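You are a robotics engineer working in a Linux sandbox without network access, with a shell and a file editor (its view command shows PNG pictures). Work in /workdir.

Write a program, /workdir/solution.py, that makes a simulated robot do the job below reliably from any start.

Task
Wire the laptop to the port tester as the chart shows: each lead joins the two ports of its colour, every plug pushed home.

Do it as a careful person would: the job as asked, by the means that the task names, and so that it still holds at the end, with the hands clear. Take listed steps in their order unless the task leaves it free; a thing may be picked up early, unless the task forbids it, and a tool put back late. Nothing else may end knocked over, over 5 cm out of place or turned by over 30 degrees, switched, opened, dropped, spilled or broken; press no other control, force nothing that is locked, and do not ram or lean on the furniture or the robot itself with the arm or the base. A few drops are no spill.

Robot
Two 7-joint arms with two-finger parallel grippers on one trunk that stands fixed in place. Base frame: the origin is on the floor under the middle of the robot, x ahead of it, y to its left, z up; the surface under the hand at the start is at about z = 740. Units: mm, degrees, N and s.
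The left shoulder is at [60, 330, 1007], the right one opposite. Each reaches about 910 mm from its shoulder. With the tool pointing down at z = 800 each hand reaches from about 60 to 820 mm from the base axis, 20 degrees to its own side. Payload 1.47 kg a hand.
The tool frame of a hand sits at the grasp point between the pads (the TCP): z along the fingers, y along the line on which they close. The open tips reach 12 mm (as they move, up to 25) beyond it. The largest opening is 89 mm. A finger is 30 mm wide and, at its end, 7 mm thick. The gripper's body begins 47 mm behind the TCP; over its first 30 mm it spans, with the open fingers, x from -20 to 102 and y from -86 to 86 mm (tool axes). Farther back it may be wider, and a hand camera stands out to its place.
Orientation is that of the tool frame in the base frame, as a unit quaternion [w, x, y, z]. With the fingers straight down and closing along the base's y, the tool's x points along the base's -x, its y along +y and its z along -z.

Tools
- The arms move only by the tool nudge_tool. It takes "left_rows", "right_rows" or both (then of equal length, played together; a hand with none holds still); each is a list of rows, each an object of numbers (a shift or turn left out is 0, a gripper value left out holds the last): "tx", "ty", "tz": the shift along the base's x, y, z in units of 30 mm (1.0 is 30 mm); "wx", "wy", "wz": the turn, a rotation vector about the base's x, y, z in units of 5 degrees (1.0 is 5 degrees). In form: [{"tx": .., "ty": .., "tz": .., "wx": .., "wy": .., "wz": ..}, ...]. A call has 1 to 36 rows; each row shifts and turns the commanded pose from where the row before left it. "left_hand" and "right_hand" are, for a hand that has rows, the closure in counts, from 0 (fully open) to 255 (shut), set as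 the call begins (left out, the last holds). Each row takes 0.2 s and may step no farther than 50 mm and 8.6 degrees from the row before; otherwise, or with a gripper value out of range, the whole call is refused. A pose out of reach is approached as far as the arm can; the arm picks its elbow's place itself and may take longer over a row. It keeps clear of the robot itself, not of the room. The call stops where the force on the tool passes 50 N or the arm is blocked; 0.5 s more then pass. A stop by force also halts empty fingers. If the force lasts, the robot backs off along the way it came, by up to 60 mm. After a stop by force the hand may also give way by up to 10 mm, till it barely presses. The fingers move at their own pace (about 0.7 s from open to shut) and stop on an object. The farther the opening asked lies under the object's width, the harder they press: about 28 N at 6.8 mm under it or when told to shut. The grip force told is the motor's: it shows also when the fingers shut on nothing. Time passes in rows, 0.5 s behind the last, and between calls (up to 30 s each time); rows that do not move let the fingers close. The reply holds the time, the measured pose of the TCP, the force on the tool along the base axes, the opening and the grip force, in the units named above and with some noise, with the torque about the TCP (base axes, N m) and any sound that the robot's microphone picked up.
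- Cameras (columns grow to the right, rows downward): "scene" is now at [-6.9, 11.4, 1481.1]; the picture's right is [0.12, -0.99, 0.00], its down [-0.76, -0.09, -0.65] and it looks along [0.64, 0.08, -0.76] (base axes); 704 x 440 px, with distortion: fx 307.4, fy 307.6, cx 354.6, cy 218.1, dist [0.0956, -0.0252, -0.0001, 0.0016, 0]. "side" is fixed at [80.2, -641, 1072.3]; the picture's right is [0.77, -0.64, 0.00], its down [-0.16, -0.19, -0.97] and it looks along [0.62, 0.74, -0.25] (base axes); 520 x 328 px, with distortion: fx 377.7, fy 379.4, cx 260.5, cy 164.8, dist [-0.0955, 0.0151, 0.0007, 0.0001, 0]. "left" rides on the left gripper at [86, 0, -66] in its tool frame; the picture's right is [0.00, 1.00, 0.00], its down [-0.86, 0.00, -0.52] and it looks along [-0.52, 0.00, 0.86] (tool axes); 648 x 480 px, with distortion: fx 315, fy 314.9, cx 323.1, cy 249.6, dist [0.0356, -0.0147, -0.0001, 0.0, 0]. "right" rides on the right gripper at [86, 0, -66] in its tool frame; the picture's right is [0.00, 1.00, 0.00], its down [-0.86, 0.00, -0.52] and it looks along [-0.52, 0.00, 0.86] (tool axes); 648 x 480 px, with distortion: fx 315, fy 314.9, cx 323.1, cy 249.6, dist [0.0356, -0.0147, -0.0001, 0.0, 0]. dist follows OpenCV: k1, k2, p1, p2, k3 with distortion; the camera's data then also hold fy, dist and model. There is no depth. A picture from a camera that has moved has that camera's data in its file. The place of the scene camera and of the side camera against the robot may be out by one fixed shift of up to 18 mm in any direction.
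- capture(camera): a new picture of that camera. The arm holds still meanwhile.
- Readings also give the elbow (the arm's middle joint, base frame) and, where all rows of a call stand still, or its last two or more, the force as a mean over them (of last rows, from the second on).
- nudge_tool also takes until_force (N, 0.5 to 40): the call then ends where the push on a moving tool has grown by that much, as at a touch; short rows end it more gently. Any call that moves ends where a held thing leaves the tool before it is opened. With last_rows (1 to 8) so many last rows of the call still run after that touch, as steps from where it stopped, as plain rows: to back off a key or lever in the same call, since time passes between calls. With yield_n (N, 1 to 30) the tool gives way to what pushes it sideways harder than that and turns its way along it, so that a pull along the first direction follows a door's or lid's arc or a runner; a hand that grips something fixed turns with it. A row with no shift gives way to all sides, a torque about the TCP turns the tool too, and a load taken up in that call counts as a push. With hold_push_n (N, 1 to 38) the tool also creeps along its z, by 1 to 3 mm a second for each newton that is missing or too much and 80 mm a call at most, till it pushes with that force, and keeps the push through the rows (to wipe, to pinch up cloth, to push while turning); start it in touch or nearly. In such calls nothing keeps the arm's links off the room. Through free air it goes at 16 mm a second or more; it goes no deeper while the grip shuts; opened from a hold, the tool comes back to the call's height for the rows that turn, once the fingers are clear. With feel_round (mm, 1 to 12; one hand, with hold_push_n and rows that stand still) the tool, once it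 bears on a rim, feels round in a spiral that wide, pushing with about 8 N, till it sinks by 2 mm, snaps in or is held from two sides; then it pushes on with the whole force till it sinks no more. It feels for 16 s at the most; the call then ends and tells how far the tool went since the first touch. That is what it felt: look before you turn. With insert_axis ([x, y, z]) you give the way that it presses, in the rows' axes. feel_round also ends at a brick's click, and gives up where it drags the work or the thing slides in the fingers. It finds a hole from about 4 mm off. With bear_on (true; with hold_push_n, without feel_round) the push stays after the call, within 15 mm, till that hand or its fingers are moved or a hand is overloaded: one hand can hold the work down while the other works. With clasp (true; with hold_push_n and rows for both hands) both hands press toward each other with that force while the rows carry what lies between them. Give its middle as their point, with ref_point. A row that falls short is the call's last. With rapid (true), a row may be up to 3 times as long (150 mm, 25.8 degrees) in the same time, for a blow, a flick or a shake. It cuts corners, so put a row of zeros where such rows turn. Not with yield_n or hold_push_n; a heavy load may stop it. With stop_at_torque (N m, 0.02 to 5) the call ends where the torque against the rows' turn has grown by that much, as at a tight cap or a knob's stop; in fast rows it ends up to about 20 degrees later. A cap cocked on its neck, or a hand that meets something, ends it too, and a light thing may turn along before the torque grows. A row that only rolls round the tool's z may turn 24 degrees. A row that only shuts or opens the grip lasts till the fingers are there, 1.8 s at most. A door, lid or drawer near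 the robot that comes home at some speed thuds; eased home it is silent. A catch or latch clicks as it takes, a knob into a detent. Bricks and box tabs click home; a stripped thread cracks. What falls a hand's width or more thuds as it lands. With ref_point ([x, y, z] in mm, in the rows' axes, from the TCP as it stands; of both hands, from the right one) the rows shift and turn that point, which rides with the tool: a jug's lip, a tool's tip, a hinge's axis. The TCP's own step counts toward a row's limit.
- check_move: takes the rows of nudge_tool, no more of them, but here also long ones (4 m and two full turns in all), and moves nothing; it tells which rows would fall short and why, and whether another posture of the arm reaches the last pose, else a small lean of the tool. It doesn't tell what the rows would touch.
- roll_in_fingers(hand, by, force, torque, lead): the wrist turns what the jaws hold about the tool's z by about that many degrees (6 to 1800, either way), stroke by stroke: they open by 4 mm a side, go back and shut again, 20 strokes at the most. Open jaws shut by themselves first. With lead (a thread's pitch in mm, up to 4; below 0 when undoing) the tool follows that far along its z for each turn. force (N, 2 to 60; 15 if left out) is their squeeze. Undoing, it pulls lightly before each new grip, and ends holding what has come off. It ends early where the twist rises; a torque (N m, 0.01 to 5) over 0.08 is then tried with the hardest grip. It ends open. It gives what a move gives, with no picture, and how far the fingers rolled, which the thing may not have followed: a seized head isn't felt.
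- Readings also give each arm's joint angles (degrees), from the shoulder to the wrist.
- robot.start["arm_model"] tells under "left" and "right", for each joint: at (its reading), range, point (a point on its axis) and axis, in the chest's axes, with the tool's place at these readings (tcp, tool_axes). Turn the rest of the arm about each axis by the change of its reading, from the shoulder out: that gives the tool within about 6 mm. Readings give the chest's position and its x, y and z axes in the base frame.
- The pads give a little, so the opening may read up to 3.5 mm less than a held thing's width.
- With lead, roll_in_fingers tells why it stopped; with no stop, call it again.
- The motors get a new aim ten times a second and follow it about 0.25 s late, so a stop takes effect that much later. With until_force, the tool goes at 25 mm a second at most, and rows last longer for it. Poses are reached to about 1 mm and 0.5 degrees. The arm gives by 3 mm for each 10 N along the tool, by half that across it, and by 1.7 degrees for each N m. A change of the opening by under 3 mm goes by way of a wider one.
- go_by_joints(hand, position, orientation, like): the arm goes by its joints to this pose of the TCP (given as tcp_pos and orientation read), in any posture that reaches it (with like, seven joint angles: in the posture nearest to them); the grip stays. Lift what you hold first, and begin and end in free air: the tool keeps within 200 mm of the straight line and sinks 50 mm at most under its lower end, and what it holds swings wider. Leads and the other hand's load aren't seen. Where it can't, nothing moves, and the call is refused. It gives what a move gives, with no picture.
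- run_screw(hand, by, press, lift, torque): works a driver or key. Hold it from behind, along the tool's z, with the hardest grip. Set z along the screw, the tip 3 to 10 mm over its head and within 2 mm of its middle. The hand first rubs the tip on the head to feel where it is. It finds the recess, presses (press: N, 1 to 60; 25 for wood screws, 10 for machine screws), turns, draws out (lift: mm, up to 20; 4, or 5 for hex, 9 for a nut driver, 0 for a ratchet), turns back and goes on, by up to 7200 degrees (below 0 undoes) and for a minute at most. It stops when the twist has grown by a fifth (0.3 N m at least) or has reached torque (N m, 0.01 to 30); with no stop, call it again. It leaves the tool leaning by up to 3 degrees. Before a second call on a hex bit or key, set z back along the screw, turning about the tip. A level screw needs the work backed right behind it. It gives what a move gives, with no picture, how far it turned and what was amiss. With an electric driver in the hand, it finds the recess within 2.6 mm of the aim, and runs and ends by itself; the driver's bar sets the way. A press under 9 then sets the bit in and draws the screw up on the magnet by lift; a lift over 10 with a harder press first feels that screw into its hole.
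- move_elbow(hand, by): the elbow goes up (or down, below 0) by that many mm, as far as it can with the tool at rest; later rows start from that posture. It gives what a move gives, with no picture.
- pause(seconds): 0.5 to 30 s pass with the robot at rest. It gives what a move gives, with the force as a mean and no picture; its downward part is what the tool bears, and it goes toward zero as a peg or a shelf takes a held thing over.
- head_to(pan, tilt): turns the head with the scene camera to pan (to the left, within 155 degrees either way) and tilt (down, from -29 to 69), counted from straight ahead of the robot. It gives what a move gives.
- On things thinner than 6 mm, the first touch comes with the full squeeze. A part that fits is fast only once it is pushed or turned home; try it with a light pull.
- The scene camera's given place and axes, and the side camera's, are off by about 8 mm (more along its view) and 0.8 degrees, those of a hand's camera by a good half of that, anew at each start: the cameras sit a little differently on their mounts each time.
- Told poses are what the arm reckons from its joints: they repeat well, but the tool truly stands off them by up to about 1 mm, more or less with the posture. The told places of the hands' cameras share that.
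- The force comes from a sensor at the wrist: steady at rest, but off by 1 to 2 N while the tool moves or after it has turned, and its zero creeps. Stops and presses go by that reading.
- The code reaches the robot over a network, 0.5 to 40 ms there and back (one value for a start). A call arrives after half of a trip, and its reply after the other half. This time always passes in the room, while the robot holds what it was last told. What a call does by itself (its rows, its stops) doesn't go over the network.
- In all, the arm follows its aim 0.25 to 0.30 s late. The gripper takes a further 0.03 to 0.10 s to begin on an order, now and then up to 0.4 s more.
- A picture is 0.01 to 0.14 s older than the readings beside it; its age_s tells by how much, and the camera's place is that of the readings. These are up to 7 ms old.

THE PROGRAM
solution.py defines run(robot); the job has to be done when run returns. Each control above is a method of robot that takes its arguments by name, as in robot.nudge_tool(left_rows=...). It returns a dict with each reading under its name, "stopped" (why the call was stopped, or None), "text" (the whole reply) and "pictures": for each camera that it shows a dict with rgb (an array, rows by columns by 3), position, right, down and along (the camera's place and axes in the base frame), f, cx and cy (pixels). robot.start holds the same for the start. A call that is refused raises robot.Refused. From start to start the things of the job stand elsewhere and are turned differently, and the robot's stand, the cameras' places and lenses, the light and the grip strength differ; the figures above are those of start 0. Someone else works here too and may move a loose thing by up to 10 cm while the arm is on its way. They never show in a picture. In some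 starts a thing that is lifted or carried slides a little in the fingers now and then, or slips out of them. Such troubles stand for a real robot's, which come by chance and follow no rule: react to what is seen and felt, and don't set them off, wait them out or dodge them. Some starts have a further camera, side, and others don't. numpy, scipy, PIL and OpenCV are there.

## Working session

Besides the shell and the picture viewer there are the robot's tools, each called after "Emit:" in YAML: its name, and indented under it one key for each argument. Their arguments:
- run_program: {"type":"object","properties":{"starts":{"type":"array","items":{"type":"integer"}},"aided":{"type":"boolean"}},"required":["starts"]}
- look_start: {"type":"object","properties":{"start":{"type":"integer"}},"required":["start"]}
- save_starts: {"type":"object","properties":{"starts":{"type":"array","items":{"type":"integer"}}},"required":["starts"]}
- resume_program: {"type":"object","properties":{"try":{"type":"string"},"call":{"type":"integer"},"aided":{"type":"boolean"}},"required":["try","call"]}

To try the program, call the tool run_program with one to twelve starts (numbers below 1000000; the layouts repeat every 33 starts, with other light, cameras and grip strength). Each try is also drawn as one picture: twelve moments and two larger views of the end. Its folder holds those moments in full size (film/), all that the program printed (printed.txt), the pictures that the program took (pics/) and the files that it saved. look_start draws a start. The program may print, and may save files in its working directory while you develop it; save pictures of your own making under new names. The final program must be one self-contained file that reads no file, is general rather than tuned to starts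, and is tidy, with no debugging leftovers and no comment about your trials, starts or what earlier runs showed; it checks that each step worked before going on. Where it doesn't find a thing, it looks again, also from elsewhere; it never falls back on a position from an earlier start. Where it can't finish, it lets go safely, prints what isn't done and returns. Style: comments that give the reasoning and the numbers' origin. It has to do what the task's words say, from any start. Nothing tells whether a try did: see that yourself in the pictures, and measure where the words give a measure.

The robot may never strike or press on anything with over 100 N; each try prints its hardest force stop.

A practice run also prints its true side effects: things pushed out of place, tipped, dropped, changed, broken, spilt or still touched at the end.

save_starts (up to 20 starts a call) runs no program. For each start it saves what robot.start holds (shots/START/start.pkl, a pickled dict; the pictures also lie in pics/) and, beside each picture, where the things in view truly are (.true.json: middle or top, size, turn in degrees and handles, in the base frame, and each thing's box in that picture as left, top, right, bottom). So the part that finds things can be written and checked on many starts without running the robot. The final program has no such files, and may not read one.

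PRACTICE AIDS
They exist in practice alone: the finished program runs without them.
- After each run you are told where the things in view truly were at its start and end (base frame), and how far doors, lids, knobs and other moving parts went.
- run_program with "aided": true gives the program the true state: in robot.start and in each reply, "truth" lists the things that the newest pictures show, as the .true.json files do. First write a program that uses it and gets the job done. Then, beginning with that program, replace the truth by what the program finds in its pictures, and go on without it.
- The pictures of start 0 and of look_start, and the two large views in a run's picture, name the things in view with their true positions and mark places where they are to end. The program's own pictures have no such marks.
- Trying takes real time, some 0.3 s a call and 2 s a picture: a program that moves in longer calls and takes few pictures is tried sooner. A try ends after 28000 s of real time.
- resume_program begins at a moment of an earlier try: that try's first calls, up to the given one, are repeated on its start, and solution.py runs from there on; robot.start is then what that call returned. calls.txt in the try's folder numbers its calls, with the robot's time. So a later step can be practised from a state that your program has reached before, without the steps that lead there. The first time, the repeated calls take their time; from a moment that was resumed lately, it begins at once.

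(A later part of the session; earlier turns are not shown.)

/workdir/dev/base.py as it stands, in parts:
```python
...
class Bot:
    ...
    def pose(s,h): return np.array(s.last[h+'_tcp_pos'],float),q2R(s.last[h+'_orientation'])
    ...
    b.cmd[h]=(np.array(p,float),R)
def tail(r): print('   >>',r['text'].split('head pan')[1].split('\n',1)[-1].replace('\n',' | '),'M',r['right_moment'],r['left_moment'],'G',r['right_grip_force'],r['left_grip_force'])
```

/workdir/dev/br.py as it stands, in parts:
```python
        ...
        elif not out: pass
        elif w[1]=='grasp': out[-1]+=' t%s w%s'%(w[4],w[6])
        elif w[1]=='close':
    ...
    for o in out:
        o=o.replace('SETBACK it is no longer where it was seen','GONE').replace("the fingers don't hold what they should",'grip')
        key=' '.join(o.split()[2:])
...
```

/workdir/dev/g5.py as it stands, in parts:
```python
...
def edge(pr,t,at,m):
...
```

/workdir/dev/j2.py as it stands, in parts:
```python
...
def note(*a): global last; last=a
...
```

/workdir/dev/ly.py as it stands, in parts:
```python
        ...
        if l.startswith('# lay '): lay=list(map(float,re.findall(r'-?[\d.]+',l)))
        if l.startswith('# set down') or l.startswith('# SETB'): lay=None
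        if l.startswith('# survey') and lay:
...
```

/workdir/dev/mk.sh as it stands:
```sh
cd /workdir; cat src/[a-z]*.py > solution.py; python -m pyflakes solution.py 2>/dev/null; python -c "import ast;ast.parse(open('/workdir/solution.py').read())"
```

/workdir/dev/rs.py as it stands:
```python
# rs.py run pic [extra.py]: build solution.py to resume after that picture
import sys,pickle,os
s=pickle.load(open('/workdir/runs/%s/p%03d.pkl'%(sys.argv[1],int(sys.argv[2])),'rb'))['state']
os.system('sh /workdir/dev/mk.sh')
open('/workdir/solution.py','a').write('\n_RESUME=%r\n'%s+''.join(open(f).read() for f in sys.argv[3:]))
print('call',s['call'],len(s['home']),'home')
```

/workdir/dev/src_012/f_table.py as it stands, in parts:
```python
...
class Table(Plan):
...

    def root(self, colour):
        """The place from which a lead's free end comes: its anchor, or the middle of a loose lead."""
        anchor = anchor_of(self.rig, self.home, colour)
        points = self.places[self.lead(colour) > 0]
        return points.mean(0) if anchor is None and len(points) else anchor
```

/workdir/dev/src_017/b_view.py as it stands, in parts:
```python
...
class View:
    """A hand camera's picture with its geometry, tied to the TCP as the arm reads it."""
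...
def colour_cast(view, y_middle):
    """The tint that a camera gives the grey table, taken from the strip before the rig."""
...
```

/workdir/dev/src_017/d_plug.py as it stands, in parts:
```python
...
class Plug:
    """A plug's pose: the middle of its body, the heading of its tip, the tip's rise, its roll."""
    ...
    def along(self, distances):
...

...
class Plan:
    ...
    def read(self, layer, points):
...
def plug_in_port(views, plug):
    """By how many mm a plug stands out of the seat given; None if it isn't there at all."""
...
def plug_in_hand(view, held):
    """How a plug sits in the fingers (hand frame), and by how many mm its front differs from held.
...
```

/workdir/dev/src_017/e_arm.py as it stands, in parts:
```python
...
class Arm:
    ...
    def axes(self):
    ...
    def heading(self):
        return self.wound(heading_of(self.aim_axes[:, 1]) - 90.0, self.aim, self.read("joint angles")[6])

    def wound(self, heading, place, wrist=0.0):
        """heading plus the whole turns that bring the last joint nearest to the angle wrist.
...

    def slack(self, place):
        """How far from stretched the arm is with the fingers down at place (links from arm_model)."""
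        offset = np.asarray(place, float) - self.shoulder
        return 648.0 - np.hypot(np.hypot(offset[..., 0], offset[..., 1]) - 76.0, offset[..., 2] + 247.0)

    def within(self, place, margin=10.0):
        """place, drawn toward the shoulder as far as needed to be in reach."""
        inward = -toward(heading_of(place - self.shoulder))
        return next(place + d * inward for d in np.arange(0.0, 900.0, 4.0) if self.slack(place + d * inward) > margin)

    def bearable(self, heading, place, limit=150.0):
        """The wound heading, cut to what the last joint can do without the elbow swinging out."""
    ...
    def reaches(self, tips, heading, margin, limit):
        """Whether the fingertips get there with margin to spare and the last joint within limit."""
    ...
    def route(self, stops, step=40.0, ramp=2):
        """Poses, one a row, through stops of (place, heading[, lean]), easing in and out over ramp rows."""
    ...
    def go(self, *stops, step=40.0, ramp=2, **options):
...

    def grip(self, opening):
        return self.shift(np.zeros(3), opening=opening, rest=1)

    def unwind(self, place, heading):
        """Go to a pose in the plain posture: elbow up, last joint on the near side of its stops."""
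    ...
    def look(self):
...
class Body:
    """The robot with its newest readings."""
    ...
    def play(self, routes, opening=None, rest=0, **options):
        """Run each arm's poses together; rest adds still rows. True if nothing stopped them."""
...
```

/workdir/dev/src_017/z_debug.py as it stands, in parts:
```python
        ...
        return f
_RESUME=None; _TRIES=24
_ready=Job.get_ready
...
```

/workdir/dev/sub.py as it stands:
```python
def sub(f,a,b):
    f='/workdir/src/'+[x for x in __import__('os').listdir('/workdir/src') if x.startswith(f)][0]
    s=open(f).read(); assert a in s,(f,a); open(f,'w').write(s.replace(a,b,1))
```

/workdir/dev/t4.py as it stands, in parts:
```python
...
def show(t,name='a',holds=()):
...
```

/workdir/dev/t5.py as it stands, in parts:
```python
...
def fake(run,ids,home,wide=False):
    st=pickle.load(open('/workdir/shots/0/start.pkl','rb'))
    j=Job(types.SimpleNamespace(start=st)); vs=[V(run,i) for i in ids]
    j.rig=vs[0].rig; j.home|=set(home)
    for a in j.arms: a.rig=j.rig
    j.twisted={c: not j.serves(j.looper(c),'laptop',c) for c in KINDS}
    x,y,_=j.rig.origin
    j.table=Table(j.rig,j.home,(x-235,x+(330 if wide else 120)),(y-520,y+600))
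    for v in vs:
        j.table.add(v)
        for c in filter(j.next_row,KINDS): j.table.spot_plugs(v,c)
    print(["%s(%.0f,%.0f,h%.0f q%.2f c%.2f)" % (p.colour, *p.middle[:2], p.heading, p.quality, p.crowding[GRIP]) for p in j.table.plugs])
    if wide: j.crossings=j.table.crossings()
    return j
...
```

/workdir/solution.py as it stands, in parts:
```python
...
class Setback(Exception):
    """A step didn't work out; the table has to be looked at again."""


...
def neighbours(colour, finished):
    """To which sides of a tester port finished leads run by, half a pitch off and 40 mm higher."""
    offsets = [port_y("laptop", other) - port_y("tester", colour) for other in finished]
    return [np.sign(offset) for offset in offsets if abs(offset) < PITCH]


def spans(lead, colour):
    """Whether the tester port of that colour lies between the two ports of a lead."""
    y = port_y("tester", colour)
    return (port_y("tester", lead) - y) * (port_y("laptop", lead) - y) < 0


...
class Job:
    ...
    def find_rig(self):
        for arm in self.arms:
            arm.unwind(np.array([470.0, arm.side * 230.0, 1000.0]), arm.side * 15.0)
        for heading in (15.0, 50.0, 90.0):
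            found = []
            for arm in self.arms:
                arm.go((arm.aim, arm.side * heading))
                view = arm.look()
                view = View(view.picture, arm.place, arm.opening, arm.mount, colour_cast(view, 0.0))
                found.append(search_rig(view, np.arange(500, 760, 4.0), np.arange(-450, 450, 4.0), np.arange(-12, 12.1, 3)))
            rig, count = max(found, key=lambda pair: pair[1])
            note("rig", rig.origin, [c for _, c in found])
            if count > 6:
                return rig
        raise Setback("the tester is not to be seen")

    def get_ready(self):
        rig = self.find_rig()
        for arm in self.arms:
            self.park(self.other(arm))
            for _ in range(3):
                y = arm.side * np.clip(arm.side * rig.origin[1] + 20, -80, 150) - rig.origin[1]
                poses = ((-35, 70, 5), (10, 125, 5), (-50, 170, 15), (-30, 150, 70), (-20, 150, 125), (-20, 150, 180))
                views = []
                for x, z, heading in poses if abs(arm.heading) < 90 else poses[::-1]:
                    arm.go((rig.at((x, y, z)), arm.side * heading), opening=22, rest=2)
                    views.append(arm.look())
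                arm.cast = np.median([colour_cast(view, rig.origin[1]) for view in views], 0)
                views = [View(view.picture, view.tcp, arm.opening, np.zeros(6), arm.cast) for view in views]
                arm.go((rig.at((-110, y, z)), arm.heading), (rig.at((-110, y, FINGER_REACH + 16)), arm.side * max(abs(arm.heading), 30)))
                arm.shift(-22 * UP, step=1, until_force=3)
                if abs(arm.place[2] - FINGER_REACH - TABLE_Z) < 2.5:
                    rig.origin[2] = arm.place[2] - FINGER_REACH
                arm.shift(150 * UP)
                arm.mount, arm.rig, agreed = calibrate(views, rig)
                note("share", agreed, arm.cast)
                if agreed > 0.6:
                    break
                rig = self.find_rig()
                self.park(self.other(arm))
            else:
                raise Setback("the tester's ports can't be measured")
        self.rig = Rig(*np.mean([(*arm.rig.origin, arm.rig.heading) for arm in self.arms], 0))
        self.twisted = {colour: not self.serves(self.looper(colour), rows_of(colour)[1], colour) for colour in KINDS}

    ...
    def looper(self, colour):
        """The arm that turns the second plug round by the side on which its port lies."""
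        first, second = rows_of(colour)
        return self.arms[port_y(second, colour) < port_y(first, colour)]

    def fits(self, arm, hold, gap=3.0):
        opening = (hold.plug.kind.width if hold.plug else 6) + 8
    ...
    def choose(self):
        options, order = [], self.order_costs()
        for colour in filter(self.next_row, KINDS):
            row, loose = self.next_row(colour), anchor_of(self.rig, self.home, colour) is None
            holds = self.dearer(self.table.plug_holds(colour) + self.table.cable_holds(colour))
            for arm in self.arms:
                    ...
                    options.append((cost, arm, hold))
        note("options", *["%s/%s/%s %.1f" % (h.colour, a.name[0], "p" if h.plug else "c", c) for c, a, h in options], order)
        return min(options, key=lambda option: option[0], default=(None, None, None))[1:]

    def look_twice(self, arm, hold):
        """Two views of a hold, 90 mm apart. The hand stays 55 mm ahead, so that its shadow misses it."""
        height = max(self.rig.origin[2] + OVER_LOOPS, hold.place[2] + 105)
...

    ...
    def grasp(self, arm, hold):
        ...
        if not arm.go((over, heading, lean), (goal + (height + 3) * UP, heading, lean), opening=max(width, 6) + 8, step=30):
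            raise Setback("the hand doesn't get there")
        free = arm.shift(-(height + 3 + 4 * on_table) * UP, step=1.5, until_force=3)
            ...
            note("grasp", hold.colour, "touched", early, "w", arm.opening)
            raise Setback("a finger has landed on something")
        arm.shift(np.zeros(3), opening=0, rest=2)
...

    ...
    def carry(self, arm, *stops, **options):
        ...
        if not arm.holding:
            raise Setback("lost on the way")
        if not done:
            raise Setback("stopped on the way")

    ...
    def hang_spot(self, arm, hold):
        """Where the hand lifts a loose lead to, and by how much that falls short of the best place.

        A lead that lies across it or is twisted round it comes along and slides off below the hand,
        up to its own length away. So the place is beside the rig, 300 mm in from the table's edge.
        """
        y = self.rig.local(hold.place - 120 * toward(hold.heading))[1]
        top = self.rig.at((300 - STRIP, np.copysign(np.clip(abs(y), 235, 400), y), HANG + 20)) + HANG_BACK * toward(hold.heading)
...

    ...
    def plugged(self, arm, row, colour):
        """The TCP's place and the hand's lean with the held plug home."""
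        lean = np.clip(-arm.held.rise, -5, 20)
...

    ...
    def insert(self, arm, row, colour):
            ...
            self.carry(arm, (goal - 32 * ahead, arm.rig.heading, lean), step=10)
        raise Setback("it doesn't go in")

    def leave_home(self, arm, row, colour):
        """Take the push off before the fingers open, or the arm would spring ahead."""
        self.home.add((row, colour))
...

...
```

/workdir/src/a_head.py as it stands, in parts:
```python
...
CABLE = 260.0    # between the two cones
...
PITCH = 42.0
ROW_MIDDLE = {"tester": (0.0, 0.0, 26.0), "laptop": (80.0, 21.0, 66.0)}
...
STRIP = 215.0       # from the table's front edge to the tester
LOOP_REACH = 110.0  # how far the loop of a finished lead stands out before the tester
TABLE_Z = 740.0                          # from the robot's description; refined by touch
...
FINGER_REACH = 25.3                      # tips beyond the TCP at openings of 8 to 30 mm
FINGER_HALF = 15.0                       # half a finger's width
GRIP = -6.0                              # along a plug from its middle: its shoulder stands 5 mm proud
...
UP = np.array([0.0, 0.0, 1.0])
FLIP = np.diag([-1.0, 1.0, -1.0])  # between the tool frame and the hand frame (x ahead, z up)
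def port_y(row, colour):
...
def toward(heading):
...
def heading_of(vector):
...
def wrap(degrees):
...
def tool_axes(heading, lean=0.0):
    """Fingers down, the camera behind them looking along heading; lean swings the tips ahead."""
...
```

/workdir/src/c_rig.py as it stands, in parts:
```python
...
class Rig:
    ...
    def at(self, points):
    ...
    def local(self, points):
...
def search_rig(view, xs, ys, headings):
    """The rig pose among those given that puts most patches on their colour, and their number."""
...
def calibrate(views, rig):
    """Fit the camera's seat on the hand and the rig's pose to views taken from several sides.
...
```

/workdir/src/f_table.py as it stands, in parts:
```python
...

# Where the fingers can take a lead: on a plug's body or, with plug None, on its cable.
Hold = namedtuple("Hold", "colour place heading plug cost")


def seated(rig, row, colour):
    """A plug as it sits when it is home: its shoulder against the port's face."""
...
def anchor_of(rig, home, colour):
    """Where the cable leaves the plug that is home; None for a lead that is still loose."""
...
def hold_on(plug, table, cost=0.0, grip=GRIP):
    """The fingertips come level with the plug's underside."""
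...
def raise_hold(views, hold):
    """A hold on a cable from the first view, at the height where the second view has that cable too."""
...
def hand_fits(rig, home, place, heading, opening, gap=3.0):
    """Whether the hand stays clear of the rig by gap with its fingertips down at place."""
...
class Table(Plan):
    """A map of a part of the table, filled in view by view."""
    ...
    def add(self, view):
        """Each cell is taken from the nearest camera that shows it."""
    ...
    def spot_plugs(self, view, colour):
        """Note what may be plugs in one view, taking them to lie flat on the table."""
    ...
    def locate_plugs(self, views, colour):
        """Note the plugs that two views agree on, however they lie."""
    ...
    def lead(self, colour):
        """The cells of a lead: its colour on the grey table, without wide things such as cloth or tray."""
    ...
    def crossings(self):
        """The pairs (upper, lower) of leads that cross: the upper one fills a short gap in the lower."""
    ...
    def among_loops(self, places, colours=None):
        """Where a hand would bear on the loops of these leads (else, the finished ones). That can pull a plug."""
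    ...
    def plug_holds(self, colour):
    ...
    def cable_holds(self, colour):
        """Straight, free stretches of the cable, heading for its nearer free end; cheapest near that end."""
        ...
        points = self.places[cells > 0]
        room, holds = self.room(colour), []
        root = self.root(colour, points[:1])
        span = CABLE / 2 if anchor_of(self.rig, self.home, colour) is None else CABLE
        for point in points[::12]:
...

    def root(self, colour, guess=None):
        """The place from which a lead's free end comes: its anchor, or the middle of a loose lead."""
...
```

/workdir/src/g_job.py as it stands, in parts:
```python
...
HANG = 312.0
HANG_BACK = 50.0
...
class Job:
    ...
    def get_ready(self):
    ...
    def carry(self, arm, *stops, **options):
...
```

Emit:
resume_program:
  try: "018_start122"
  call: 233
  aided: true

```text
start 122: the program crashed; ended at 490 s after 1 calls; force stops 0; side effects: red test lead tester is still touched; picture: runs/022_start122/film.png
truly, at the start (base frame, mm): yellow lead middle [716.0, -209.0, 743.0]; yellow plug middle [858.0, -158.0, 746.0], turned -70.0 degrees; yellow plug middle [573.0, -262.0, 746.0], turned -70.0 degrees; blue lead middle [677.0, 477.0, 743.0]; blue plug middle [831.0, 482.0, 746.0], turned -87.0 degrees; blue plug middle [524.0, 468.0, 746.0], turned -87.0 degrees; purple lead middle [600.0, 344.0, 743.0]; purple plug middle [751.0, 346.0, 745.0], turned -88.0 degrees; purple plug middle [449.0, 338.0, 745.0], turned -88.0 degrees; red lead middle [597.0, -285.0, 743.0]; red plug middle [747.0, -267.0, 745.0], turned -83.0 degrees; red plug middle [446.0, -303.0, 745.0], turned -83.0 degrees; white lead middle [598.0, 448.0,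 743.0]; white plug middle [749.0, 452.0, 745.0], turned -89.0 degrees; white plug middle [446.0, 447.0, 745.0], turned -89.0 degrees; orange lead middle [606.0, -146.0, 743.0]
truly, at the end (base frame, mm): yellow lead middle [716.0, -209.0, 743.0]; yellow plug middle [858.0, -158.0, 746.0], turned -70.0 degrees; yellow plug middle [573.0, -262.0, 746.0], turned -70.0 degrees; blue lead middle [564.0, 151.0, 772.0]; blue plug middle [598.0, 89.0, 766.0], turned -90.0 degrees; blue plug middle [678.0, 194.0, 806.0], turned 90.0 degrees; purple lead middle [569.0, 201.0, 797.0]; purple plug middle [676.0, 152.0, 807.0], turned -90.0 degrees; purple plug middle [596.0, 215.0, 766.0], turned 90.0 degrees; red lead middle [701.0, -288.0, 1009.0]; red plug middle [708.0, -289.0, 858.0], turned -84.0 degrees; red plug middle [638.0, -293.0, 1121.0], turned -83.0 degrees; white lead middle [564.0, 106.0, 784.0]; white plug middle [676.0, 68.0, 807.0], turned -90.0 degrees; white plug middle [596.0, 131.0, 766.0], turned 90.0 degrees; orange lead middle [606.0, -146.0, 743.0]
Traceback (most recent call last):
  File "solution.py", line 1525, in run
    try: _run(_Count(robot))
         ~~~~^^^^^^^^^^^^^^^
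  File "solution.py", line 1544, in _run
    _swing(robot,arm,8); robot.pause(seconds=4); _swing(robot,arm,6); robot.pause(seconds=10); _swing(robot,arm,5)
    ~~~~~~^^^^^^^^^^^^^
  File "solution.py", line 1535, in _swing
    p=min(ps,key=lambda p:p[2])-arm.place; out.append('%.1f:%.0f,%.0f'%(r['clock']%100,p[0],p[1]))
                                                                        ~^^^^^^^^^
KeyError: 'clock'
```

```bash
cd /workdir && cat > dev/x2.py <<'E'
def _swing(tag,robot,arm,n,name='red plug'):
    out=[]
    for i in range(n):
        r=robot.capture(camera='scene'); t=r['truth']; t=t['things'] if isinstance(t,dict) else t
        ps=[x['centre'] for x in t if x['name']==name]
        if ps:
            p=min(ps,key=lambda p:p[2])-arm.place; out.append('%.0f,%.0f'%(p[0],p[1]))
        time.sleep(0.2)
    print(tag,*out)
def _run(robot):
    job=Job(robot); job.get_ready()
    arm=job.arms[1]; arm.width=arm.opening
    tip,last,run=np.array([426.86,231.63,739.3]),-57,-57
    def hand(along, height):
        return arm.within(tip + along * toward(run) + HANG_BACK * toward(last) + height * UP, 3)
    A=(arm.aim,arm.heading); B=(hand(-20, HANG + 70), last)
    _swing('top',robot,arm,5)
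    job.carry(arm, B, ramp=5.4)
    _swing('moved',robot,arm,10); robot.pause(seconds=3); _swing('+3s',robot,arm,5)
    for step,ramp in((40,4.6),(25,5),(40,10)):
        job.carry(arm, A, step=15, ramp=5); robot.pause(seconds=20)
        job.carry(arm, B, step=step, ramp=ramp); _swing((step,ramp),robot,arm,5)
E
python dev/rs.py 018_start122 58 dev/x2.py
```

```text
call 223 8 home
```

Emit:
resume_program:
  try: "018_start122"
  call: 233
  aided: true

```text
start 122: the program ran to its end; ended at 611 s after 49 calls; force stops 0; side effects: red test lead tester is still touched; picture: runs/023_start122/film.png
truly, at the start (base frame, mm): yellow lead middle [716.0, -209.0, 743.0]; yellow plug middle [858.0, -158.0, 746.0], turned -70.0 degrees; yellow plug middle [573.0, -262.0, 746.0], turned -70.0 degrees; blue lead middle [677.0, 477.0, 743.0]; blue plug middle [831.0, 482.0, 746.0], turned -87.0 degrees; blue plug middle [524.0, 468.0, 746.0], turned -87.0 degrees; purple lead middle [600.0, 344.0, 743.0]; purple plug middle [751.0, 346.0, 745.0], turned -88.0 degrees; purple plug middle [449.0, 338.0, 745.0], turned -88.0 degrees; red lead middle [597.0, -285.0, 743.0]; red plug middle [747.0, -267.0, 745.0], turned -83.0 degrees; red plug middle [446.0, -303.0, 745.0], turned -83.0 degrees; white lead middle [598.0, 448.0, 743.0]; white plug middle [749.0, 452.0, 745.0], turned -89.0 degrees; white plug middle [446.0, 447.0, 745.0], turned -89.0 degrees; orange lead middle [606.0, -146.0, 743.0]
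truly, at the end (base frame, mm): yellow lead middle [716.0, -209.0, 743.0]; yellow plug middle [858.0, -158.0, 746.0], turned -70.0 degrees; yellow plug middle [573.0, -262.0, 746.0], turned -70.0 degrees; blue lead middle [564.0, 151.0, 772.0]; blue plug middle [598.0, 89.0, 766.0], turned -90.0 degrees; blue plug middle [678.0, 194.0, 806.0], turned 90.0 degrees; purple lead middle [569.0, 201.0, 797.0]; purple plug middle [676.0, 152.0, 807.0], turned -90.0 degrees; purple plug middle [596.0, 215.0, 766.0], turned 90.0 degrees; red lead middle [388.0, 207.0, 983.0]; red plug middle [388.0, 210.0, 831.0], turned 31.0 degrees; red plug middle [416.0, 159.0, 1100.0], turned 33.0 degrees; white lead middle [564.0, 106.0, 784.0]; white plug middle [676.0, 68.0, 807.0], turned -90.0 degrees; white plug middle [596.0, 131.0, 766.0], turned 90.0 degrees; orange lead middle [606.0, -146.0, 743.0]
top 60,2 61,3 62,3 63,3 63,3
moved 2,4 -4,12 -8,19 -12,24 -15,29 -17,32 -19,35 -21,38 -22,40 -23,42
+3s -30,51 -30,51 -30,51 -30,51 -30,51
(40, 4.6) -22,43 -23,44 -24,46 -25,47 -26,47
(25, 5) -15,35 -17,38 -19,41 -21,43 -23,44
(40, 10) -21,42 -23,44 -24,46 -24,46 -25,46
```

```bash
cd /workdir && cat > src/g_job.py <<'E'
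# ----------------------------------------------------------------------------------------------
# The job
# ----------------------------------------------------------------------------------------------

# A lead hangs from a level plug in an arc: the TCP is then 312 mm over the free tip and 50 mm ahead of it.
HANG = 312.0
HANG_BACK = 50.0
# From a plugged-in end to the laid-out tip: the lead's 305 mm, less what its bend and its drop take up.
LAY_SPAN = {"tester": 270.0, "laptop": 280.0}
OVER_LOOPS = 135.0  # TCP height at which the fingertips pass 18 mm over the laptop, and over all loops
# Places of each hand, to its own side of the rig, from which the table is surveyed: x, y, heading.
LOOKOUTS = ((-30, 230, 180), (50, 256, 90), (-40, 170, 30), (-30, 430, 180))
ROUNDS = 50         # of looking and acting: one for each of the 14 plugs, the rest for handovers and mishaps


class Setback(Exception):
    """A step didn't work out; the table has to be looked at again."""


def rolls(colour):
    """Whether a plug is about as high as it is wide, so that its cable's spring can roll it along."""
    return KINDS[colour].width - KINDS[colour].height < 3


def neighbours(colour, finished):
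    """To which sides of a tester port finished leads run by, half a pitch off and 40 mm higher."""
    offsets = [port_y("laptop", other) - port_y("tester", colour) for other in finished]
    return [np.sign(offset) for offset in offsets if abs(offset) < PITCH]


def spans(lead, colour):
    """Whether the tester port of that colour lies between the two ports of a lead."""
    y = port_y("tester", colour)
    return (port_y("tester", lead) - y) * (port_y("laptop", lead) - y) < 0


def sits_well(held):
    """Whether a plug in the fingers can go home: shoulder free, and no more askew than can be made up for.

    The hand can lean by -4 to 20 degrees at a port, and a plug rights itself by 12 more as it goes in.
    """
    return held is not None and -32 < held.rise < 16 and held.along(held.kind.length / 2)[0] > FINGER_HALF


class Job:
    """Wires one lead after the other, choosing each step anew from what the cameras show.

    Choices are made by cost: a handover counts 5, a grasp that is likely to fail about 30.
    """

    def __init__(self, robot):
        self.body = Body(robot)
        self.arms = self.body.arms
        self.rig = self.table = None
        self.home = set()       # (row, colour) of the plugs that are in their ports
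        self.doubtful = {}      # those of them that may not be right home, with the mm that they stand out
        self.misses = []        # holds that have been tried without getting their plug in
        self.crossings = set()  # (upper, lower) of loose leads
        self.twisted = {}       # for each lead, whether its loop crosses itself or will have to

    # ---- Getting ready ----

    def park(self, arm):
        """Out to its own side, clear of the other arm and of its pictures."""
        place = np.array([400.0, arm.side * 560.0, 1020.0])
        if np.linalg.norm(arm.aim - place) > 10:
            arm.go((place, arm.side * 160.0), step=48)

    def make_room(self, arm):
        self.park(self.arms[arm is self.arms[0]])

    def find_rig(self):
        """The rig's rough pose, anywhere in the arms' reach. The hands turn to look round if need be."""
        for arm in self.arms:
            arm.unwind(np.array([470.0, arm.side * 230.0, 1000.0]), arm.side * 15.0)
        for heading in (15.0, 50.0, 90.0):
            found = []
            for arm in self.arms:
                arm.go((arm.aim, arm.side * heading))
                view = arm.look()
                view = View(view.picture, arm.place, arm.opening, arm.mount, colour_cast(view, 0.0))
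                found.append(search_rig(view, np.arange(500, 760, 4.0), np.arange(-450, 450, 4.0), np.arange(-12, 12.1, 3)))
            rig, count = max(found, key=lambda pair: pair[1])
            note("rig", rig.origin, [c for _, c in found])
            if count > 6:  # more than any one row of patches can give
                return rig
        raise Setback("the tester is not to be seen")

    def measure_rig(self, arm, rig):
        """Calibrate an arm's camera on the rig, and find the rig as that arm reckons. True if the fit is good."""
        self.make_room(arm)
        y = arm.side * np.clip(arm.side * rig.origin[1] + 20, -80, 150) - rig.origin[1]
        # Turning the hand through 180 degrees tells an offset of the camera from one of the rig.
        poses = ((-35, 70, 5), (10, 125, 5), (-50, 170, 15), (-30, 150, 70), (-20, 150, 125), (-20, 150, 180))
        views = []
        for x, z, heading in poses if abs(arm.heading) < 90 else poses[::-1]:
            arm.go((rig.at((x, y, z)), arm.side * heading), opening=22, rest=2)
            views.append(arm.look())
        arm.cast = np.median([colour_cast(view, rig.origin[1]) for view in views], 0)
        views = [View(view.picture, view.tcp, arm.opening, np.zeros(6), arm.cast) for view in views]
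        # No turn about the vertical tells the camera's height, so the fingers feel for the table.
        arm.go((rig.at((-110, y, z)), arm.heading), (rig.at((-110, y, FINGER_REACH + 16)), arm.side * max(abs(arm.heading), 30)))
        arm.shift(-22 * UP, step=1, until_force=3)
        if abs(arm.place[2] - FINGER_REACH - TABLE_Z) < 2.5:  # else they have met a lead
            rig.origin[2] = arm.place[2] - FINGER_REACH
        arm.shift(150 * UP)
        arm.mount, arm.rig, agreed = calibrate(views, rig)
        note("share", agreed, arm.cast)
        return agreed > 0.6

    def get_ready(self):
        rig = self.find_rig()
        for arm in self.arms:
            for _ in range(3):
                if self.measure_rig(arm, rig):
                    break
                arm.mount = np.zeros(6)
                rig = self.find_rig()
            else:
                raise Setback("the tester's ports can't be measured")
        self.rig = Rig(*np.mean([(*arm.rig.origin, arm.rig.heading) for arm in self.arms], 0))
        self.twisted = {colour: self.lean_for(self.looper(colour), self.rows(colour)[1], colour) is None for colour in KINDS}

    # ---- Choosing the next step ----

    def rows(self, colour):
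        """The rows in the order in which a lead goes into them.

        A lead that rolls goes into the laptop first: that is 80 mm farther from the table's edge,
        so the free plug stays on the table even if the cable springs straight.
        """
        order = ("laptop", "tester") if rolls(colour) else ("tester", "laptop")
        return sorted(order, key=lambda row: (row, colour) not in self.home)

    def next_row(self, colour):
        return next((row for row in self.rows(colour) if (row, colour) not in self.home), None)

    def loose(self, colour):
        return not any((row, colour) in self.home for row in ROWS)

    def lean_for(self, arm, row, colour):
        """The least lean with which an arm reaches a port; None if it takes over 12 degrees.

        The plug has to be picked up with that lean, and more would lift the pads off its sides.
        """
        place = hold_on(seated(self.rig, row, colour), 0).place + FINGER_REACH * UP
        return next((lean for lean in (-4, 0, 4, 8, 12) if arm.slack(place, lean) > 10), None)

    def looper(self, colour):
        """The arm that turns the second plug round by the side on which its port lies.

        Each wrist can make that half turn one way only. The other way leaves a twisted loop,
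        which hangs close before the tester ports that it spans.
        """
        first, second = self.rows(colour)
        return self.arms[port_y(second, colour) < port_y(first, colour)]

    def takers(self, row, colour):
        """The arms that may put that plug in."""
        arms = [arm for arm in self.arms if self.lean_for(arm, row, colour) is not None]
        blocks = row == self.rows(colour)[1] and any(spans(colour, c) and ("tester", c) not in self.home for c in KINDS)
        return [self.looper(colour)] if blocks and self.looper(colour) in arms else arms

    def survey(self, lookouts):
        """Map the table from so many of the LOOKOUTS of each hand."""
        x, y, _ = self.rig.origin
        self.table = Table(self.rig, self.home, (x - STRIP - 60, x + (330 if lookouts > 1 else 120)), (y - 560, y + 620))
        for x, y, heading in reversed(LOOKOUTS[:lookouts]):
            routes = {}
            for arm in self.arms:
                place = arm.within(self.rig.at((x, arm.side * y, 260)))
                if abs(arm.read("joint angles")[2]) > 45:  # the elbow has drifted out to the side
                    arm.unwind(arm.within(np.r_[arm.aim[:2], place[2]], 30), arm.bearable(arm.heading, arm.aim, 140))
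                routes[arm] = arm.route([(place, arm.side * heading)])
            self.body.play(routes, opening=0, rest=1)
            for arm in self.arms:
                view = arm.look()
                self.table.add(view)
                for colour in filter(self.next_row, KINDS):
                    self.table.spot_plugs(view, colour)
        note("survey", *["%s(%.0f,%.0f,h%.0f q%.2f c%.2f)" % (p.colour, *p.middle[:2], p.heading, p.quality, p.crowding[GRIP]) for p in self.table.plugs])
        if lookouts > 1:
            self.crossings = self.table.crossings()

    def fits(self, arm, hold, gap=3.0):
        """Whether the arm gets to a hold with the hand gap mm clear of the rig, and a like margin in its joints."""
        opening = (hold.plug.kind.width if hold.plug else 6) + 8
        return (arm.reaches(hold.place, hold.heading, 2 + 2 * gap, 166 - 2 * gap)
                and hand_fits(arm.rig, self.home, hold.place, hold.heading, opening, gap))

    def order_costs(self):
        """For each loose lead: the trouble of the best order that begins with it."""
        loose, costs = list(filter(self.loose, KINDS)), {}
        for order in permutations(loose):
            finished, cost = [colour for colour in KINDS if colour not in loose], 0.0
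            for index, colour in enumerate(order):
                # Leads beside its port, twisted loops before it, leads that lie on it, loops to lay it over.
                cost += 2 * len(neighbours(colour, finished)) ** 2
                cost += 25 * sum(self.twisted[lead] and spans(lead, colour) for lead in finished) ** 2
                cost += 8 * sum((upper, colour) in self.crossings for upper in order[index + 1:])
                cost += 3 * sum(rolls(colour) and not rolls(lead) for lead in finished)
                finished.append(colour)
            if order:
                costs[order[0]] = min(cost, costs.get(order[0], cost))
        return {colour: cost - min(costs.values()) for colour, cost in costs.items()}

    def dearer(self, holds):
        """Holds in the order of their cost. Each miss adds 3 to all holds of its lead, and 30 to those like it."""
        def extra(hold):
            return sum(3 + 27 * (bool(miss.plug) == bool(hold.plug) and np.linalg.norm((miss.place - hold.place)[:2]) < 25)
                       for miss in self.misses if miss.colour == hold.colour)

        return sorted((hold._replace(cost=hold.cost + extra(hold)) for hold in holds), key=lambda hold: hold.cost)

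    def options(self, colour, order):
        """(cost, arm, hold) for the ways to go on with a lead."""
        row = self.next_row(colour)
        holds = self.table.plug_holds(colour) + self.table.cable_holds(colour)
        if not self.loose(colour):
            # If the free end lies badly or is hidden, the other plug can be drawn and the lead laid out anew.
            first = self.rows(colour)[0]
            holds.append(hold_on(seated(self.rig, first, colour), 0, cost=50)._replace(port=first))
        holds = self.dearer(holds)
        for arm in self.arms:
            hold = next((h for h in holds if (arm in self.takers(h.port, colour) if h.port else self.fits(arm, h))), None)
            if hold is None:
                continue
            cost = hold.cost - 0.001 * arm.slack(hold.place)
            target = hold.port or row
            cost += 0.1 * max(self.lean_for(arm, target, colour), 0) if arm in self.takers(target, colour) else 5
            if self.loose(colour) or hold.port:
                laying = self.lay_spot(arm, colour)[-1]
                cost += min(0.1 * laying + 0.003 * laying ** 2, 30)
            else:
                cost += 3 * (arm is not self.looper(colour))
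            if self.loose(colour):
                # A begun lead comes before a loose one, and one that lies before the ports before others.
                cost += 80 + order[colour] - 25 * self.table.among_loops(hold.place, KINDS)
                cost += 0.1 * self.hang_spot(arm, hold)[1] * any((upper, colour) in self.crossings for upper in order)
            yield cost, arm, hold

    def choose(self):
        """The arm and the hold for the next step; both None if there is none."""
        order = self.order_costs()
        options = [option for colour in filter(self.next_row, KINDS) for option in self.options(colour, order)]
        note("options", *["%s/%s/%s %.1f" % (h.colour, a.name[0], "u" if h.port else "p" if h.plug else "c", c) for c, a, h in options], order)
        return min(options, key=lambda option: option[0], default=(None, None, None))[1:]

    # ---- Picking up and setting down ----

    def look_twice(self, arm, hold):
        """Two views of a hold, 90 mm apart. The hand stays 55 mm ahead, so that its shadow misses it."""
        height = max(self.rig.origin[2] + OVER_LOOPS, hold.place[2] + 105)
        over = np.r_[(hold.place + 55 * toward(hold.heading))[:2], height]
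        aside = 45 * toward(hold.heading + 90)
        aside *= np.copysign(1.0, aside @ (over - arm.shoulder))
        outer = arm.within(over + aside)
        views = []
        for place in sorted((outer, arm.within(outer - 2 * aside)), key=lambda p: np.linalg.norm(p - arm.aim)):
            arm.go((place, arm.bearable(arm.wound(hold.heading, hold.place), place)), opening=25, rest=1)
            views.append(arm.look())
        return views

    def close_look(self, arm, hold):
        """The hold as it is now, measured from close by. If it has moved much, the hand follows and looks again."""
        for _ in range(3):
            views = self.look_twice(arm, hold)
            near = Table(arm.rig, self.home, *[(c - 130, c + 130) for c in hold.place[:2]])
            if hold.plug:
                near.locate_plugs(views, hold.colour)
                holds = near.plug_holds(hold.colour)
            else:
                # This map has only a part of the lead, so the survey's sense of the heading is kept.
                near.add(views[0])
                holds = [h._replace(heading=hold.heading + (h.heading - hold.heading + 90) % 180 - 90)
                         for h in self.dearer(near.cable_holds(hold.colour)) if h.cost < hold.cost + 25]
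                holds = list(filter(None, (raise_hold(views, h) for h in holds)))
            holds.sort(key=lambda h: h.cost + 0.2 * np.linalg.norm(h.place - hold.place))
            former, hold = hold, next((h for gap in (3.0, 1.5) for h in holds if self.fits(arm, h, gap)), None)
            if hold is None:
                raise Setback("it is no longer where it was seen")
            note("close", hold.place - arm.rig.origin[2] * UP, hold.heading, hold.cost, *((hold.plug.pose, hold.plug.quality, hold.plug.crowding[GRIP]) if hold.plug else ()))
            if np.linalg.norm(hold.place - former.place) < 25 and abs(wrap(hold.heading - former.heading)) < 25:
                break
        return hold

    def grasp(self, arm, hold, lean=0.0):
        """Take hold from above, with 4 mm to spare a side and the hand leaning so much against the plug."""
        plug, table = hold.plug, arm.rig.origin[2]
        width, height = (plug.kind.width, plug.kind.height) if plug else (4.0, 6.0)
        heading = arm.wound(hold.heading, hold.place)
        lean = np.clip(lean + (plug.rise if plug and abs(plug.rise) > 7 else 0.0), -35, 20)
        lowest = table + FINGER_HALF * abs(np.sin(np.radians(lean)))  # a leaning finger lands on its corner
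        goal = np.r_[hold.place[:2], max(hold.place[2], lowest)] - FINGER_REACH * tool_axes(heading, lean)[:, 2]
        over = arm.within(np.r_[goal[:2], max(table + OVER_LOOPS - 10, goal[2] + 40)], 2, lean if hold.port else 0.0)
        if not arm.go((over, heading, lean), (goal + (height + 3) * UP, heading, lean), opening=max(width, 6) + 8, step=30):
            raise Setback("the hand doesn't get there")
        # The last bit goes by feel: where the thing lies on the table, right down to it and a hair back.
        free = arm.shift(-(height + 3 + 4 * (hold.place[2] < lowest + 1.5)) * UP, step=1.5, until_force=3)
        early = arm.place[2] - goal[2]
        if not free:
            arm.shift((arm.place[2] + (0.7 if early < 1.5 else 1.5) - arm.aim[2]) * UP)
        note("touched", early)
        if early > height - 4:
            raise Setback("a finger has landed on something")
        arm.shut()
        if plug and arm.opening > width + 1.5 and early < 1.5:  # a cable beside it is caught too: grip above that
            arm.open(width + 8)
            arm.shift(4 * UP)
            arm.shut()
        note("grasp", hold.colour, "touched", early, "w", arm.opening, arm.read("grip_force"), arm.place[2] - FINGER_REACH - table, "lean", lean)
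        if not 0.6 * min(width, height) < arm.opening < width + 2 or arm.read("grip_force") < 8:
            raise Setback("the fingers don't hold what they should")
        arm.width, arm.held = arm.opening, None
        if plug and abs(arm.opening - width) < 1.1:  # else it is on its side
            middle = (plug.middle - arm.place) @ arm.axes @ FLIP * (1, 0, 1)
            arm.held = Plug(plug.colour, (*middle, 0, plug.rise - lean, 0))

    def carry(self, arm, *stops, **options):
        done = arm.go(*stops, **options)
        if not arm.holding:
            raise Setback("lost on the way")
        if not done:
            raise Setback("stopped on the way")

    def let_go(self, arm, wider=10.0):
        """Open a little and rise straight out from between the leads."""
        arm.open(arm.opening + wider)
        arm.width = arm.held = None
        above = np.r_[arm.aim[:2], max(arm.aim[2], self.rig.origin[2] + OVER_LOOPS + 15)]
        arm.go((arm.within(above, 3, arm.lean * toward(arm.heading)[0]), arm.heading, arm.lean))

    def give_up(self, arm):
        """Let go after a setback. What is still in the fingers is first lowered till it touches."""
        if arm.holding:
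            arm.shift((self.rig.origin[2] + FINGER_REACH - arm.aim[2]) * UP, step=5, until_force=3)
        self.let_go(arm)

    def rest_spot(self, arm, hold, root, reach):
        """A free place and a heading for what the arm holds, within reach of root, from where it can go in next."""
        colour, table = hold.colour, self.table
        # How far the lead goes on beyond the fingers.
        tail = 30.0 if hold.plug else 80.0 if self.loose(colour) else np.clip(290 - reach, 60, 150)
        places = table.places[::8, ::8].reshape(-1, 1, 3)
        bends = np.arange(-75.0, 76.0, 15.0)
        headings = arm.wound(heading_of(places - root) + bends, places)
        ends = places + (tail - 20) * toward(headings)
        # Room for the fingers and for the plug, away from the table's edge, from the ports and from the loops.
        room = table.room(colour)
        cost = 3 * np.maximum(30 - table.read(room, places), 0) + 3 * np.maximum(45 - table.read(room, ends), 0)
        cost += np.maximum(70 - np.minimum(table.read(table.inward, places), table.read(table.inward, ends)), 0) ** 1.3
        cost += 2 * np.maximum(self.rig.local(ends)[..., 0] + 50, 0) + 60 * (table.among_loops(places) | table.among_loops(ends))
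        # A short move with little bending and a nearly straight cable, which then doesn't spring back.
        spare = reach - 8 - 0.25 * abs(bends) - np.linalg.norm(places - root, axis=2)
        cost += 0.1 * abs(np.linalg.norm((places - arm.aim)[..., :2], axis=2) - 60) + 0.1 * abs(bends)
        cost += 0.05 * abs(headings - arm.heading) + 0.3 * np.maximum(spare, 0) + 1000 * (spare < 0) * (not self.loose(colour))
        # Not where this lead has lain badly before.
        cost += sum(15 * (np.linalg.norm(ends - miss.place, axis=2) < 80) for miss in self.misses if miss.colour == colour and miss.plug)
        # In reach of this arm, and of one that can plug it in.
        takers = self.takers(self.next_row(colour), colour)
        cost += 1000 * ~arm.reaches(places, headings, 15, 150) + 30 * ~np.any([a.reaches(ends, headings, 10, 150) for a in takers], 0)
        cost += 3 * np.maximum(40 - np.max([a.slack(ends + FINGER_REACH * UP) for a in takers], 0), 0)
        for i, j in zip(*np.unravel_index(np.argsort(cost, axis=None)[:300], cost.shape)):
            if hand_fits(self.rig, self.home, places[i, 0], headings[i, j], arm.width + 10):
                note("set down", places[i, 0], headings[i, j], cost[i, j], "reach", reach, "tail", tail)
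                return places[i, 0], headings[i, j]
        raise Setback("there is no room to set it down")

    def set_down(self, arm, hold, root):
        """Lay what can't go in as it is held where it can be picked up better. root: where its cable comes from."""
        anchor = anchor_of(self.rig, self.home, hold.colour)
        if anchor is None:
            reach = np.linalg.norm((arm.aim - root)[:2])
        else:
            reach = CABLE - 5 if hold.plug else np.linalg.norm(hold.place - anchor)
        spot, heading = self.rest_spot(arm, hold, root, reach)
        # A plug on its side is let go a little over the table, so that its cable can turn it flat.
        on_side = hold.plug and arm.width < hold.plug.kind.width - 1.1
        goal = spot + (FINGER_REACH + (25 if on_side else 2)) * UP
        stops = []
        for part, turned in ((0.1, 0.0), (0.5, 0.5), (1.0, 1.0)):
            place = np.r_[(arm.aim + part * (goal - arm.aim))[:2], self.table.z + OVER_LOOPS]
            if anchor is not None:  # keep the cable slack; it runs 22 mm under the TCP
                out = place - 22 * UP - anchor
                out[2] = min(out[2], 0.65 * (reach - 18))
                out[:2] *= min(1.0, np.sqrt((reach - 18) ** 2 - out[2] ** 2) / np.linalg.norm(out[:2]))
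                place = anchor + 22 * UP + out
            stops.append((arm.within(place), arm.heading + turned * (heading - arm.heading)))
        lean = np.clip(-arm.held.rise, -25, 25) if arm.held else 0.0
        self.carry(arm, *stops, (goal + 12 * UP, heading, lean), step=20)
        arm.shift(-12 * UP, step=2, until_force=3)
        self.let_go(arm, 25.0 if on_side else 10.0)

    # ---- Laying a lead out, so that its second plug comes to lie well ----

    def lay_spot(self, arm, colour):
        """Where the free tip is to lie: that place, the hand's heading there, the lead's heading, the cost."""
        table, (first, second) = self.table, self.rows(colour)
        anchor = np.r_[anchor_of(self.rig, {(first, colour)}, colour)[:2], table.z]
        runs = np.arange(-89.0, 90.0, 2.0)
        tips = anchor - LAY_SPAN[first] * toward(runs)
        headings = arm.bearable(runs, tips + 80 * toward(runs), 145)
        # Plugging in drags the free plug 20 mm along, and the cable's spring moves it outward, a round one most.
        rests = tips + 20 * toward(runs) - (20 if rolls(colour) else 8) * self.rig.axes[:, 0]
        room = table.room(colour)
        free = np.min([table.read(room, rests + back * toward(runs + 12 * np.sign(runs))) + 0.3 * max(back - 45, 0)
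                       for back in range(0, 121, 15)], 0)
        # Room for the fingers, no bend so sharp that a plug rolls off, away from the edge, in reach while it hangs.
        cost = 2 * np.maximum(42 - free, 0) + 0.05 * abs(headings - runs) + rolls(colour) * np.maximum(abs(runs) - 52, 0)
        cost += 0.02 * np.maximum((85 if rolls(colour) else 110) - table.read(table.inward, rests), 0) ** 1.8
        cost += 3 * np.maximum(-arm.slack(tips + HANG_BACK * toward(headings) + HANG * UP), 0)
        # The bent cable leaves the free plug turned by 1.45 times the run's angle; an arm has to take it so.
        grips = rests + 25 * toward(runs)
        takes = {a: (a in self.takers(second, colour)) & a.reaches(grips, 180 + 1.45 * runs, 25, 152) for a in self.arms}
        cost += 30 * ~np.any(list(takes.values()), 0) + 10 * ~takes[self.looper(colour)] + 40 * table.among_loops(grips)
        best = cost.argmin()
        return tips[best], headings[best], runs[best], cost[best]

    def hang_spot(self, arm, hold):
        """Where the hand lifts a loose lead to, and by how much that falls short of the best place.

        A lead that lies across it or is twisted round it comes along and slides off below the hand,
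        up to its own length away. So the place is beside the rig, 300 mm in from the table's edge.
        From among the loops a lead goes straight up instead, so that it doesn't rake through them.
        """
        y = self.rig.local(hold.place - 120 * toward(hold.heading))[1]
        if hold.port or self.table.among_loops(hold.place):
            top = self.rig.at((-60, self.rig.local(hold.place)[1], HANG + 20))
        else:
            top = self.rig.at((300 - STRIP, np.copysign(np.clip(abs(y), 235, 400), y), HANG + 20)) + HANG_BACK * toward(hold.heading)
        return arm.within(top), np.linalg.norm(arm.within(top) - top)

    def lay_out(self, arm, row, hold):
        """Lift a lead till it hangs free, and trail it toward its port. Gives where its free tip lies."""
        tip, heading, run, cost = self.lay_spot(arm, hold.colour)
        top, _ = self.hang_spot(arm, hold)
        note("lay", cost, tip, heading, run)
        stops = (arm.within(arm.aim + 50 * UP, 3), top, arm.within(top + 70 * UP))
        self.carry(arm, *[(place, arm.bearable(arm.heading, place, 160)) for place in stops], step=20, ramp=4)

        def hand(along, height):
            return arm.within(tip + along * toward(run) + HANG_BACK * toward(heading) + height * UP, 3)

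        # The stiff cable lags behind the hand and creeps back in about two seconds: ten still rows.
        self.carry(arm, (hand(-20, HANG + 70), heading), ramp=4, rest=10)
        # The tip touches down with the hand already on its way, so the plug tips over backward and lies upright.
        self.carry(arm, (hand(-20, HANG + 10), heading), (hand(90, HANG - 27), heading), (hand(170, HANG - 97), 0.7 * heading),
                   self.way_in(arm, row, hold.colour), step=22)
        return tip

    # ---- Plugging in ----

    def plugged(self, arm, row, colour):
        """The TCP's place and the hand's lean with the held plug home."""
        lean = np.clip(-arm.held.rise, self.lean_for(arm, row, colour), 20)
        tip = seated(arm.rig, row, colour).tip
        return tip - tool_axes(arm.rig.heading, lean) @ FLIP @ arm.held.tip, lean

    def way_in(self, arm, row, colour):
        """The stop from which the hand comes down before a port: at the tester, to the side of a lead that runs by."""
        aside = -12 * sum(neighbours(colour, [c for r, c in self.home if r == "laptop"])) * (row == "tester")
        place = arm.rig.at((ROW_MIDDLE[row][0] - 55, port_y(row, colour) + aside, OVER_LOOPS - (13 if row == "tester" else 5)))
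        return place, arm.rig.heading, self.plugged(arm, row, colour)[1]

    def bring(self, arm, row, colour):
        """Carry the held plug to 32 mm before its seat."""
        rig, stops = arm.rig, []
        goal, _ = self.plugged(arm, row, colour)
        above, heading, lean = self.way_in(arm, row, colour)
        anchor = anchor_of(rig, self.home, colour)
        if anchor is not None:
            # The second plug rises with its cable slack, and turns round before the ports to make the loop.
            out = (arm.aim - anchor)[:2]
            lifted = np.r_[anchor[:2] + out * min(1.0, 0.75 * CABLE / np.linalg.norm(out)), rig.origin[2] + OVER_LOOPS]
            via = rig.at((-70, rig.local((anchor + goal) / 2)[1], OVER_LOOPS + 10))
            if row == "tester":
                via = rig.at((-100, port_y(row, colour) + 30 * self.looper(colour).side, OVER_LOOPS + 10))
            stops = [(arm.aim + 20 * UP, arm.heading), (arm.within(lifted), arm.heading), (arm.within(via), 0.4 * arm.heading)]
        stops += [(place, heading, lean) for place in (above, np.r_[above[:2], goal[2] + 4], goal - 32 * rig.axes[:, 0])]
        self.carry(arm, *stops, rest=1, step=30)

    def check_grip(self, arm):
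        """Look between the fingers; if the plug has slid or tilted by more than the picture's scatter, give its new seat."""
        seen, shift = plug_in_hand(arm.look(), arm.held)
        note("inhand", shift, seen.rise - arm.held.rise, seen.quality, arm.held.pose)
        return seen if seen.quality > 0.5 and (abs(shift) > 1.3 or abs(seen.rise - arm.held.rise) > 7) else arm.held

    def press(self, arm):
        """Push along the port. True once the plug is heard to snap in.

        The first push stays under the 24 N at which a round plug slides in the fingers.
        """
        for force, step in ((17, 1.5), (30, 1.0)):
            arm.shift(20 * arm.rig.axes[:, 0], step=step, until_force=force)
            if "snap" in self.body.told or not arm.holding:
                break
            note("JAM", force, arm.rig.local(arm.place)[0])
        return "snap" in self.body.told

    def enter(self, arm, goal, tip):
        """From just before the port: go straight in, and if the nose meets the rim, feel round. True if home."""
        ahead = arm.rig.axes[:, 0]
        for feel in (False, True):
            if feel:
                arm.shift(goal - (tip + 1) * ahead - arm.aim, step=3)
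                arm.shift(np.zeros(3), rest=2, hold_push_n=20, feel_round=4, insert_axis=list(map(float, ahead)))
            else:
                arm.shift((tip + 10) * ahead, step=1.5, until_force=6)
            note("contact", "-", "-", "short", (goal - arm.place) @ ahead, "tip", tip, "off", arm.place - goal)
            entered = arm.holding and (goal - arm.place) @ ahead < tip - 2.5
            if "snap" in self.body.told or entered and self.press(arm):
                note("pushed", "-", "-", "short", (goal - arm.place) @ ahead, True, "off", arm.place - goal)
                return True
            if not arm.holding:
                break
        return False

    def insert(self, arm, row, colour):
        """Plug in. If the seat that the picture gave doesn't work, the second go is with the seat as grasped."""
        tip, ahead, grasped = KINDS[colour].tip, arm.rig.axes[:, 0], arm.held
        for again in (False, True):
            arm.held = grasped if again and arm.held is not grasped else self.check_grip(arm)
            if not sits_well(arm.held):
                break
            goal, lean = self.plugged(arm, row, colour)
            self.carry(arm, (goal - (tip + 4) * ahead, arm.rig.heading, lean))
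            if self.enter(arm, goal, tip):
                self.leave_home(arm, row, colour)
                return
            note("NOSNAP")
            if not arm.holding:  # it may have stayed in the port, part of the way in
                self.home.add((row, colour))
                self.doubtful[row, colour] = 0.0
                raise Setback("lost at the port")
            arm.shift(arm.place - arm.aim - 0.5 * ahead)
            self.carry(arm, (goal - 32 * ahead, arm.rig.heading, lean), step=10)
        raise Setback("it doesn't go in")

    def leave_home(self, arm, row, colour):
        """Take the push off before the fingers open, or the arm would spring ahead."""
        self.home.add((row, colour))
        self.doubtful.pop((row, colour), None)
        arm.shift(arm.place - arm.aim - 0.5 * arm.rig.axes[:, 0])
        self.let_go(arm, 7.0)

    def grasp_in_port(self, arm, row, colour):
        plug = seated(arm.rig, row, colour)
        plug = Plug(colour, (*plug.along(-self.doubtful.get((row, colour), 0.0)), *plug.pose[3:]))
        self.grasp(arm, hold_on(plug, 0)._replace(port=row), max(self.lean_for(arm, row, colour), 0))

    def unplug(self, arm, row, colour):
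        """Draw a plug straight out, with no more force than it takes to put it in."""
        self.grasp_in_port(arm, row, colour)
        if not arm.shift(-25 * arm.rig.axes[:, 0], step=1.5, until_force=17) or not arm.holding:
            arm.width = None
            self.doubtful[row, colour] = 0.0
            raise Setback("it doesn't come out")
        self.home.remove((row, colour))
        self.doubtful.pop((row, colour), None)

    def attempt(self, arm, hold):
        """Take a lead by that hold and plug it in, or else set it down better. True if a further plug is home."""
        colour = hold.colour
        note("JOB", arm.name, colour, hold.port or self.next_row(colour), "UNPLUG" if hold.port else "plug" if hold.plug else "CABLE")
        self.make_room(arm)
        if hold.port:
            self.unplug(arm, hold.port, colour)
        row, root = self.next_row(colour), self.table.root(colour)
        takes = arm in self.takers(row, colour)
        if not hold.port:
            hold = self.close_look(arm, hold)
            self.grasp(arm, hold, max(self.lean_for(arm, row, colour), 0) if takes and hold.plug else 0.0)
        try:
            if takes and sits_well(arm.held):
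                if self.loose(colour):
                    root = self.lay_out(arm, row, hold)
                else:
                    self.twisted[colour] = arm is not self.looper(colour)
                self.bring(arm, row, colour)
                self.insert(arm, row, colour)
                return not hold.port
        except Setback as setback:
            if not arm.holding:
                raise
            note("HELD", setback)
        self.set_down(arm, hold, root)
        return False

    # ---- Checking ----

    def inspect(self):
        """Look at all ports from three places. Plugs that are gone count as loose again, those that stand out as doubtful."""
        views = []
        for y in (95, 10, -75):
            place = self.rig.at((35, y, 180))
            arm = max(self.arms, key=lambda a: min(a.slack(place), 30) - 0.01 * np.linalg.norm(a.aim - place))
            self.make_room(arm)
            arm.go((arm.within(place), arm.bearable(arm.side * 5.0, place, 165)), opening=80, rest=1)
            views.append(arm.look())
        outs = {port: plug_in_port(views, seated(self.rig, *port)) for port in self.home}
        note("inspect", {port: out for port, out in outs.items() if out != 0})
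        self.home -= {port for port, out in outs.items() if out is None}
        self.doubtful = {port: outs[port] for port in self.home if outs[port] or port in self.doubtful}

    def push_home(self, row, colour):
        """Grip a doubtful plug where it is and push it till it snaps or won't go farther."""
        arm = max(self.arms, key=lambda a: a.slack(self.rig.port(row, colour)))
        note("JOB", arm.name, colour, row, "PUSH")
        self.make_room(arm)
        try:
            self.grasp_in_port(arm, row, colour)
            self.press(arm)
            self.leave_home(arm, row, colour)
        except Setback:
            self.let_go(arm, 7.0)

    def work(self):
        """Look, choose and act, till an inspection finds every plug home or nothing is left to try."""
        lookouts = 2
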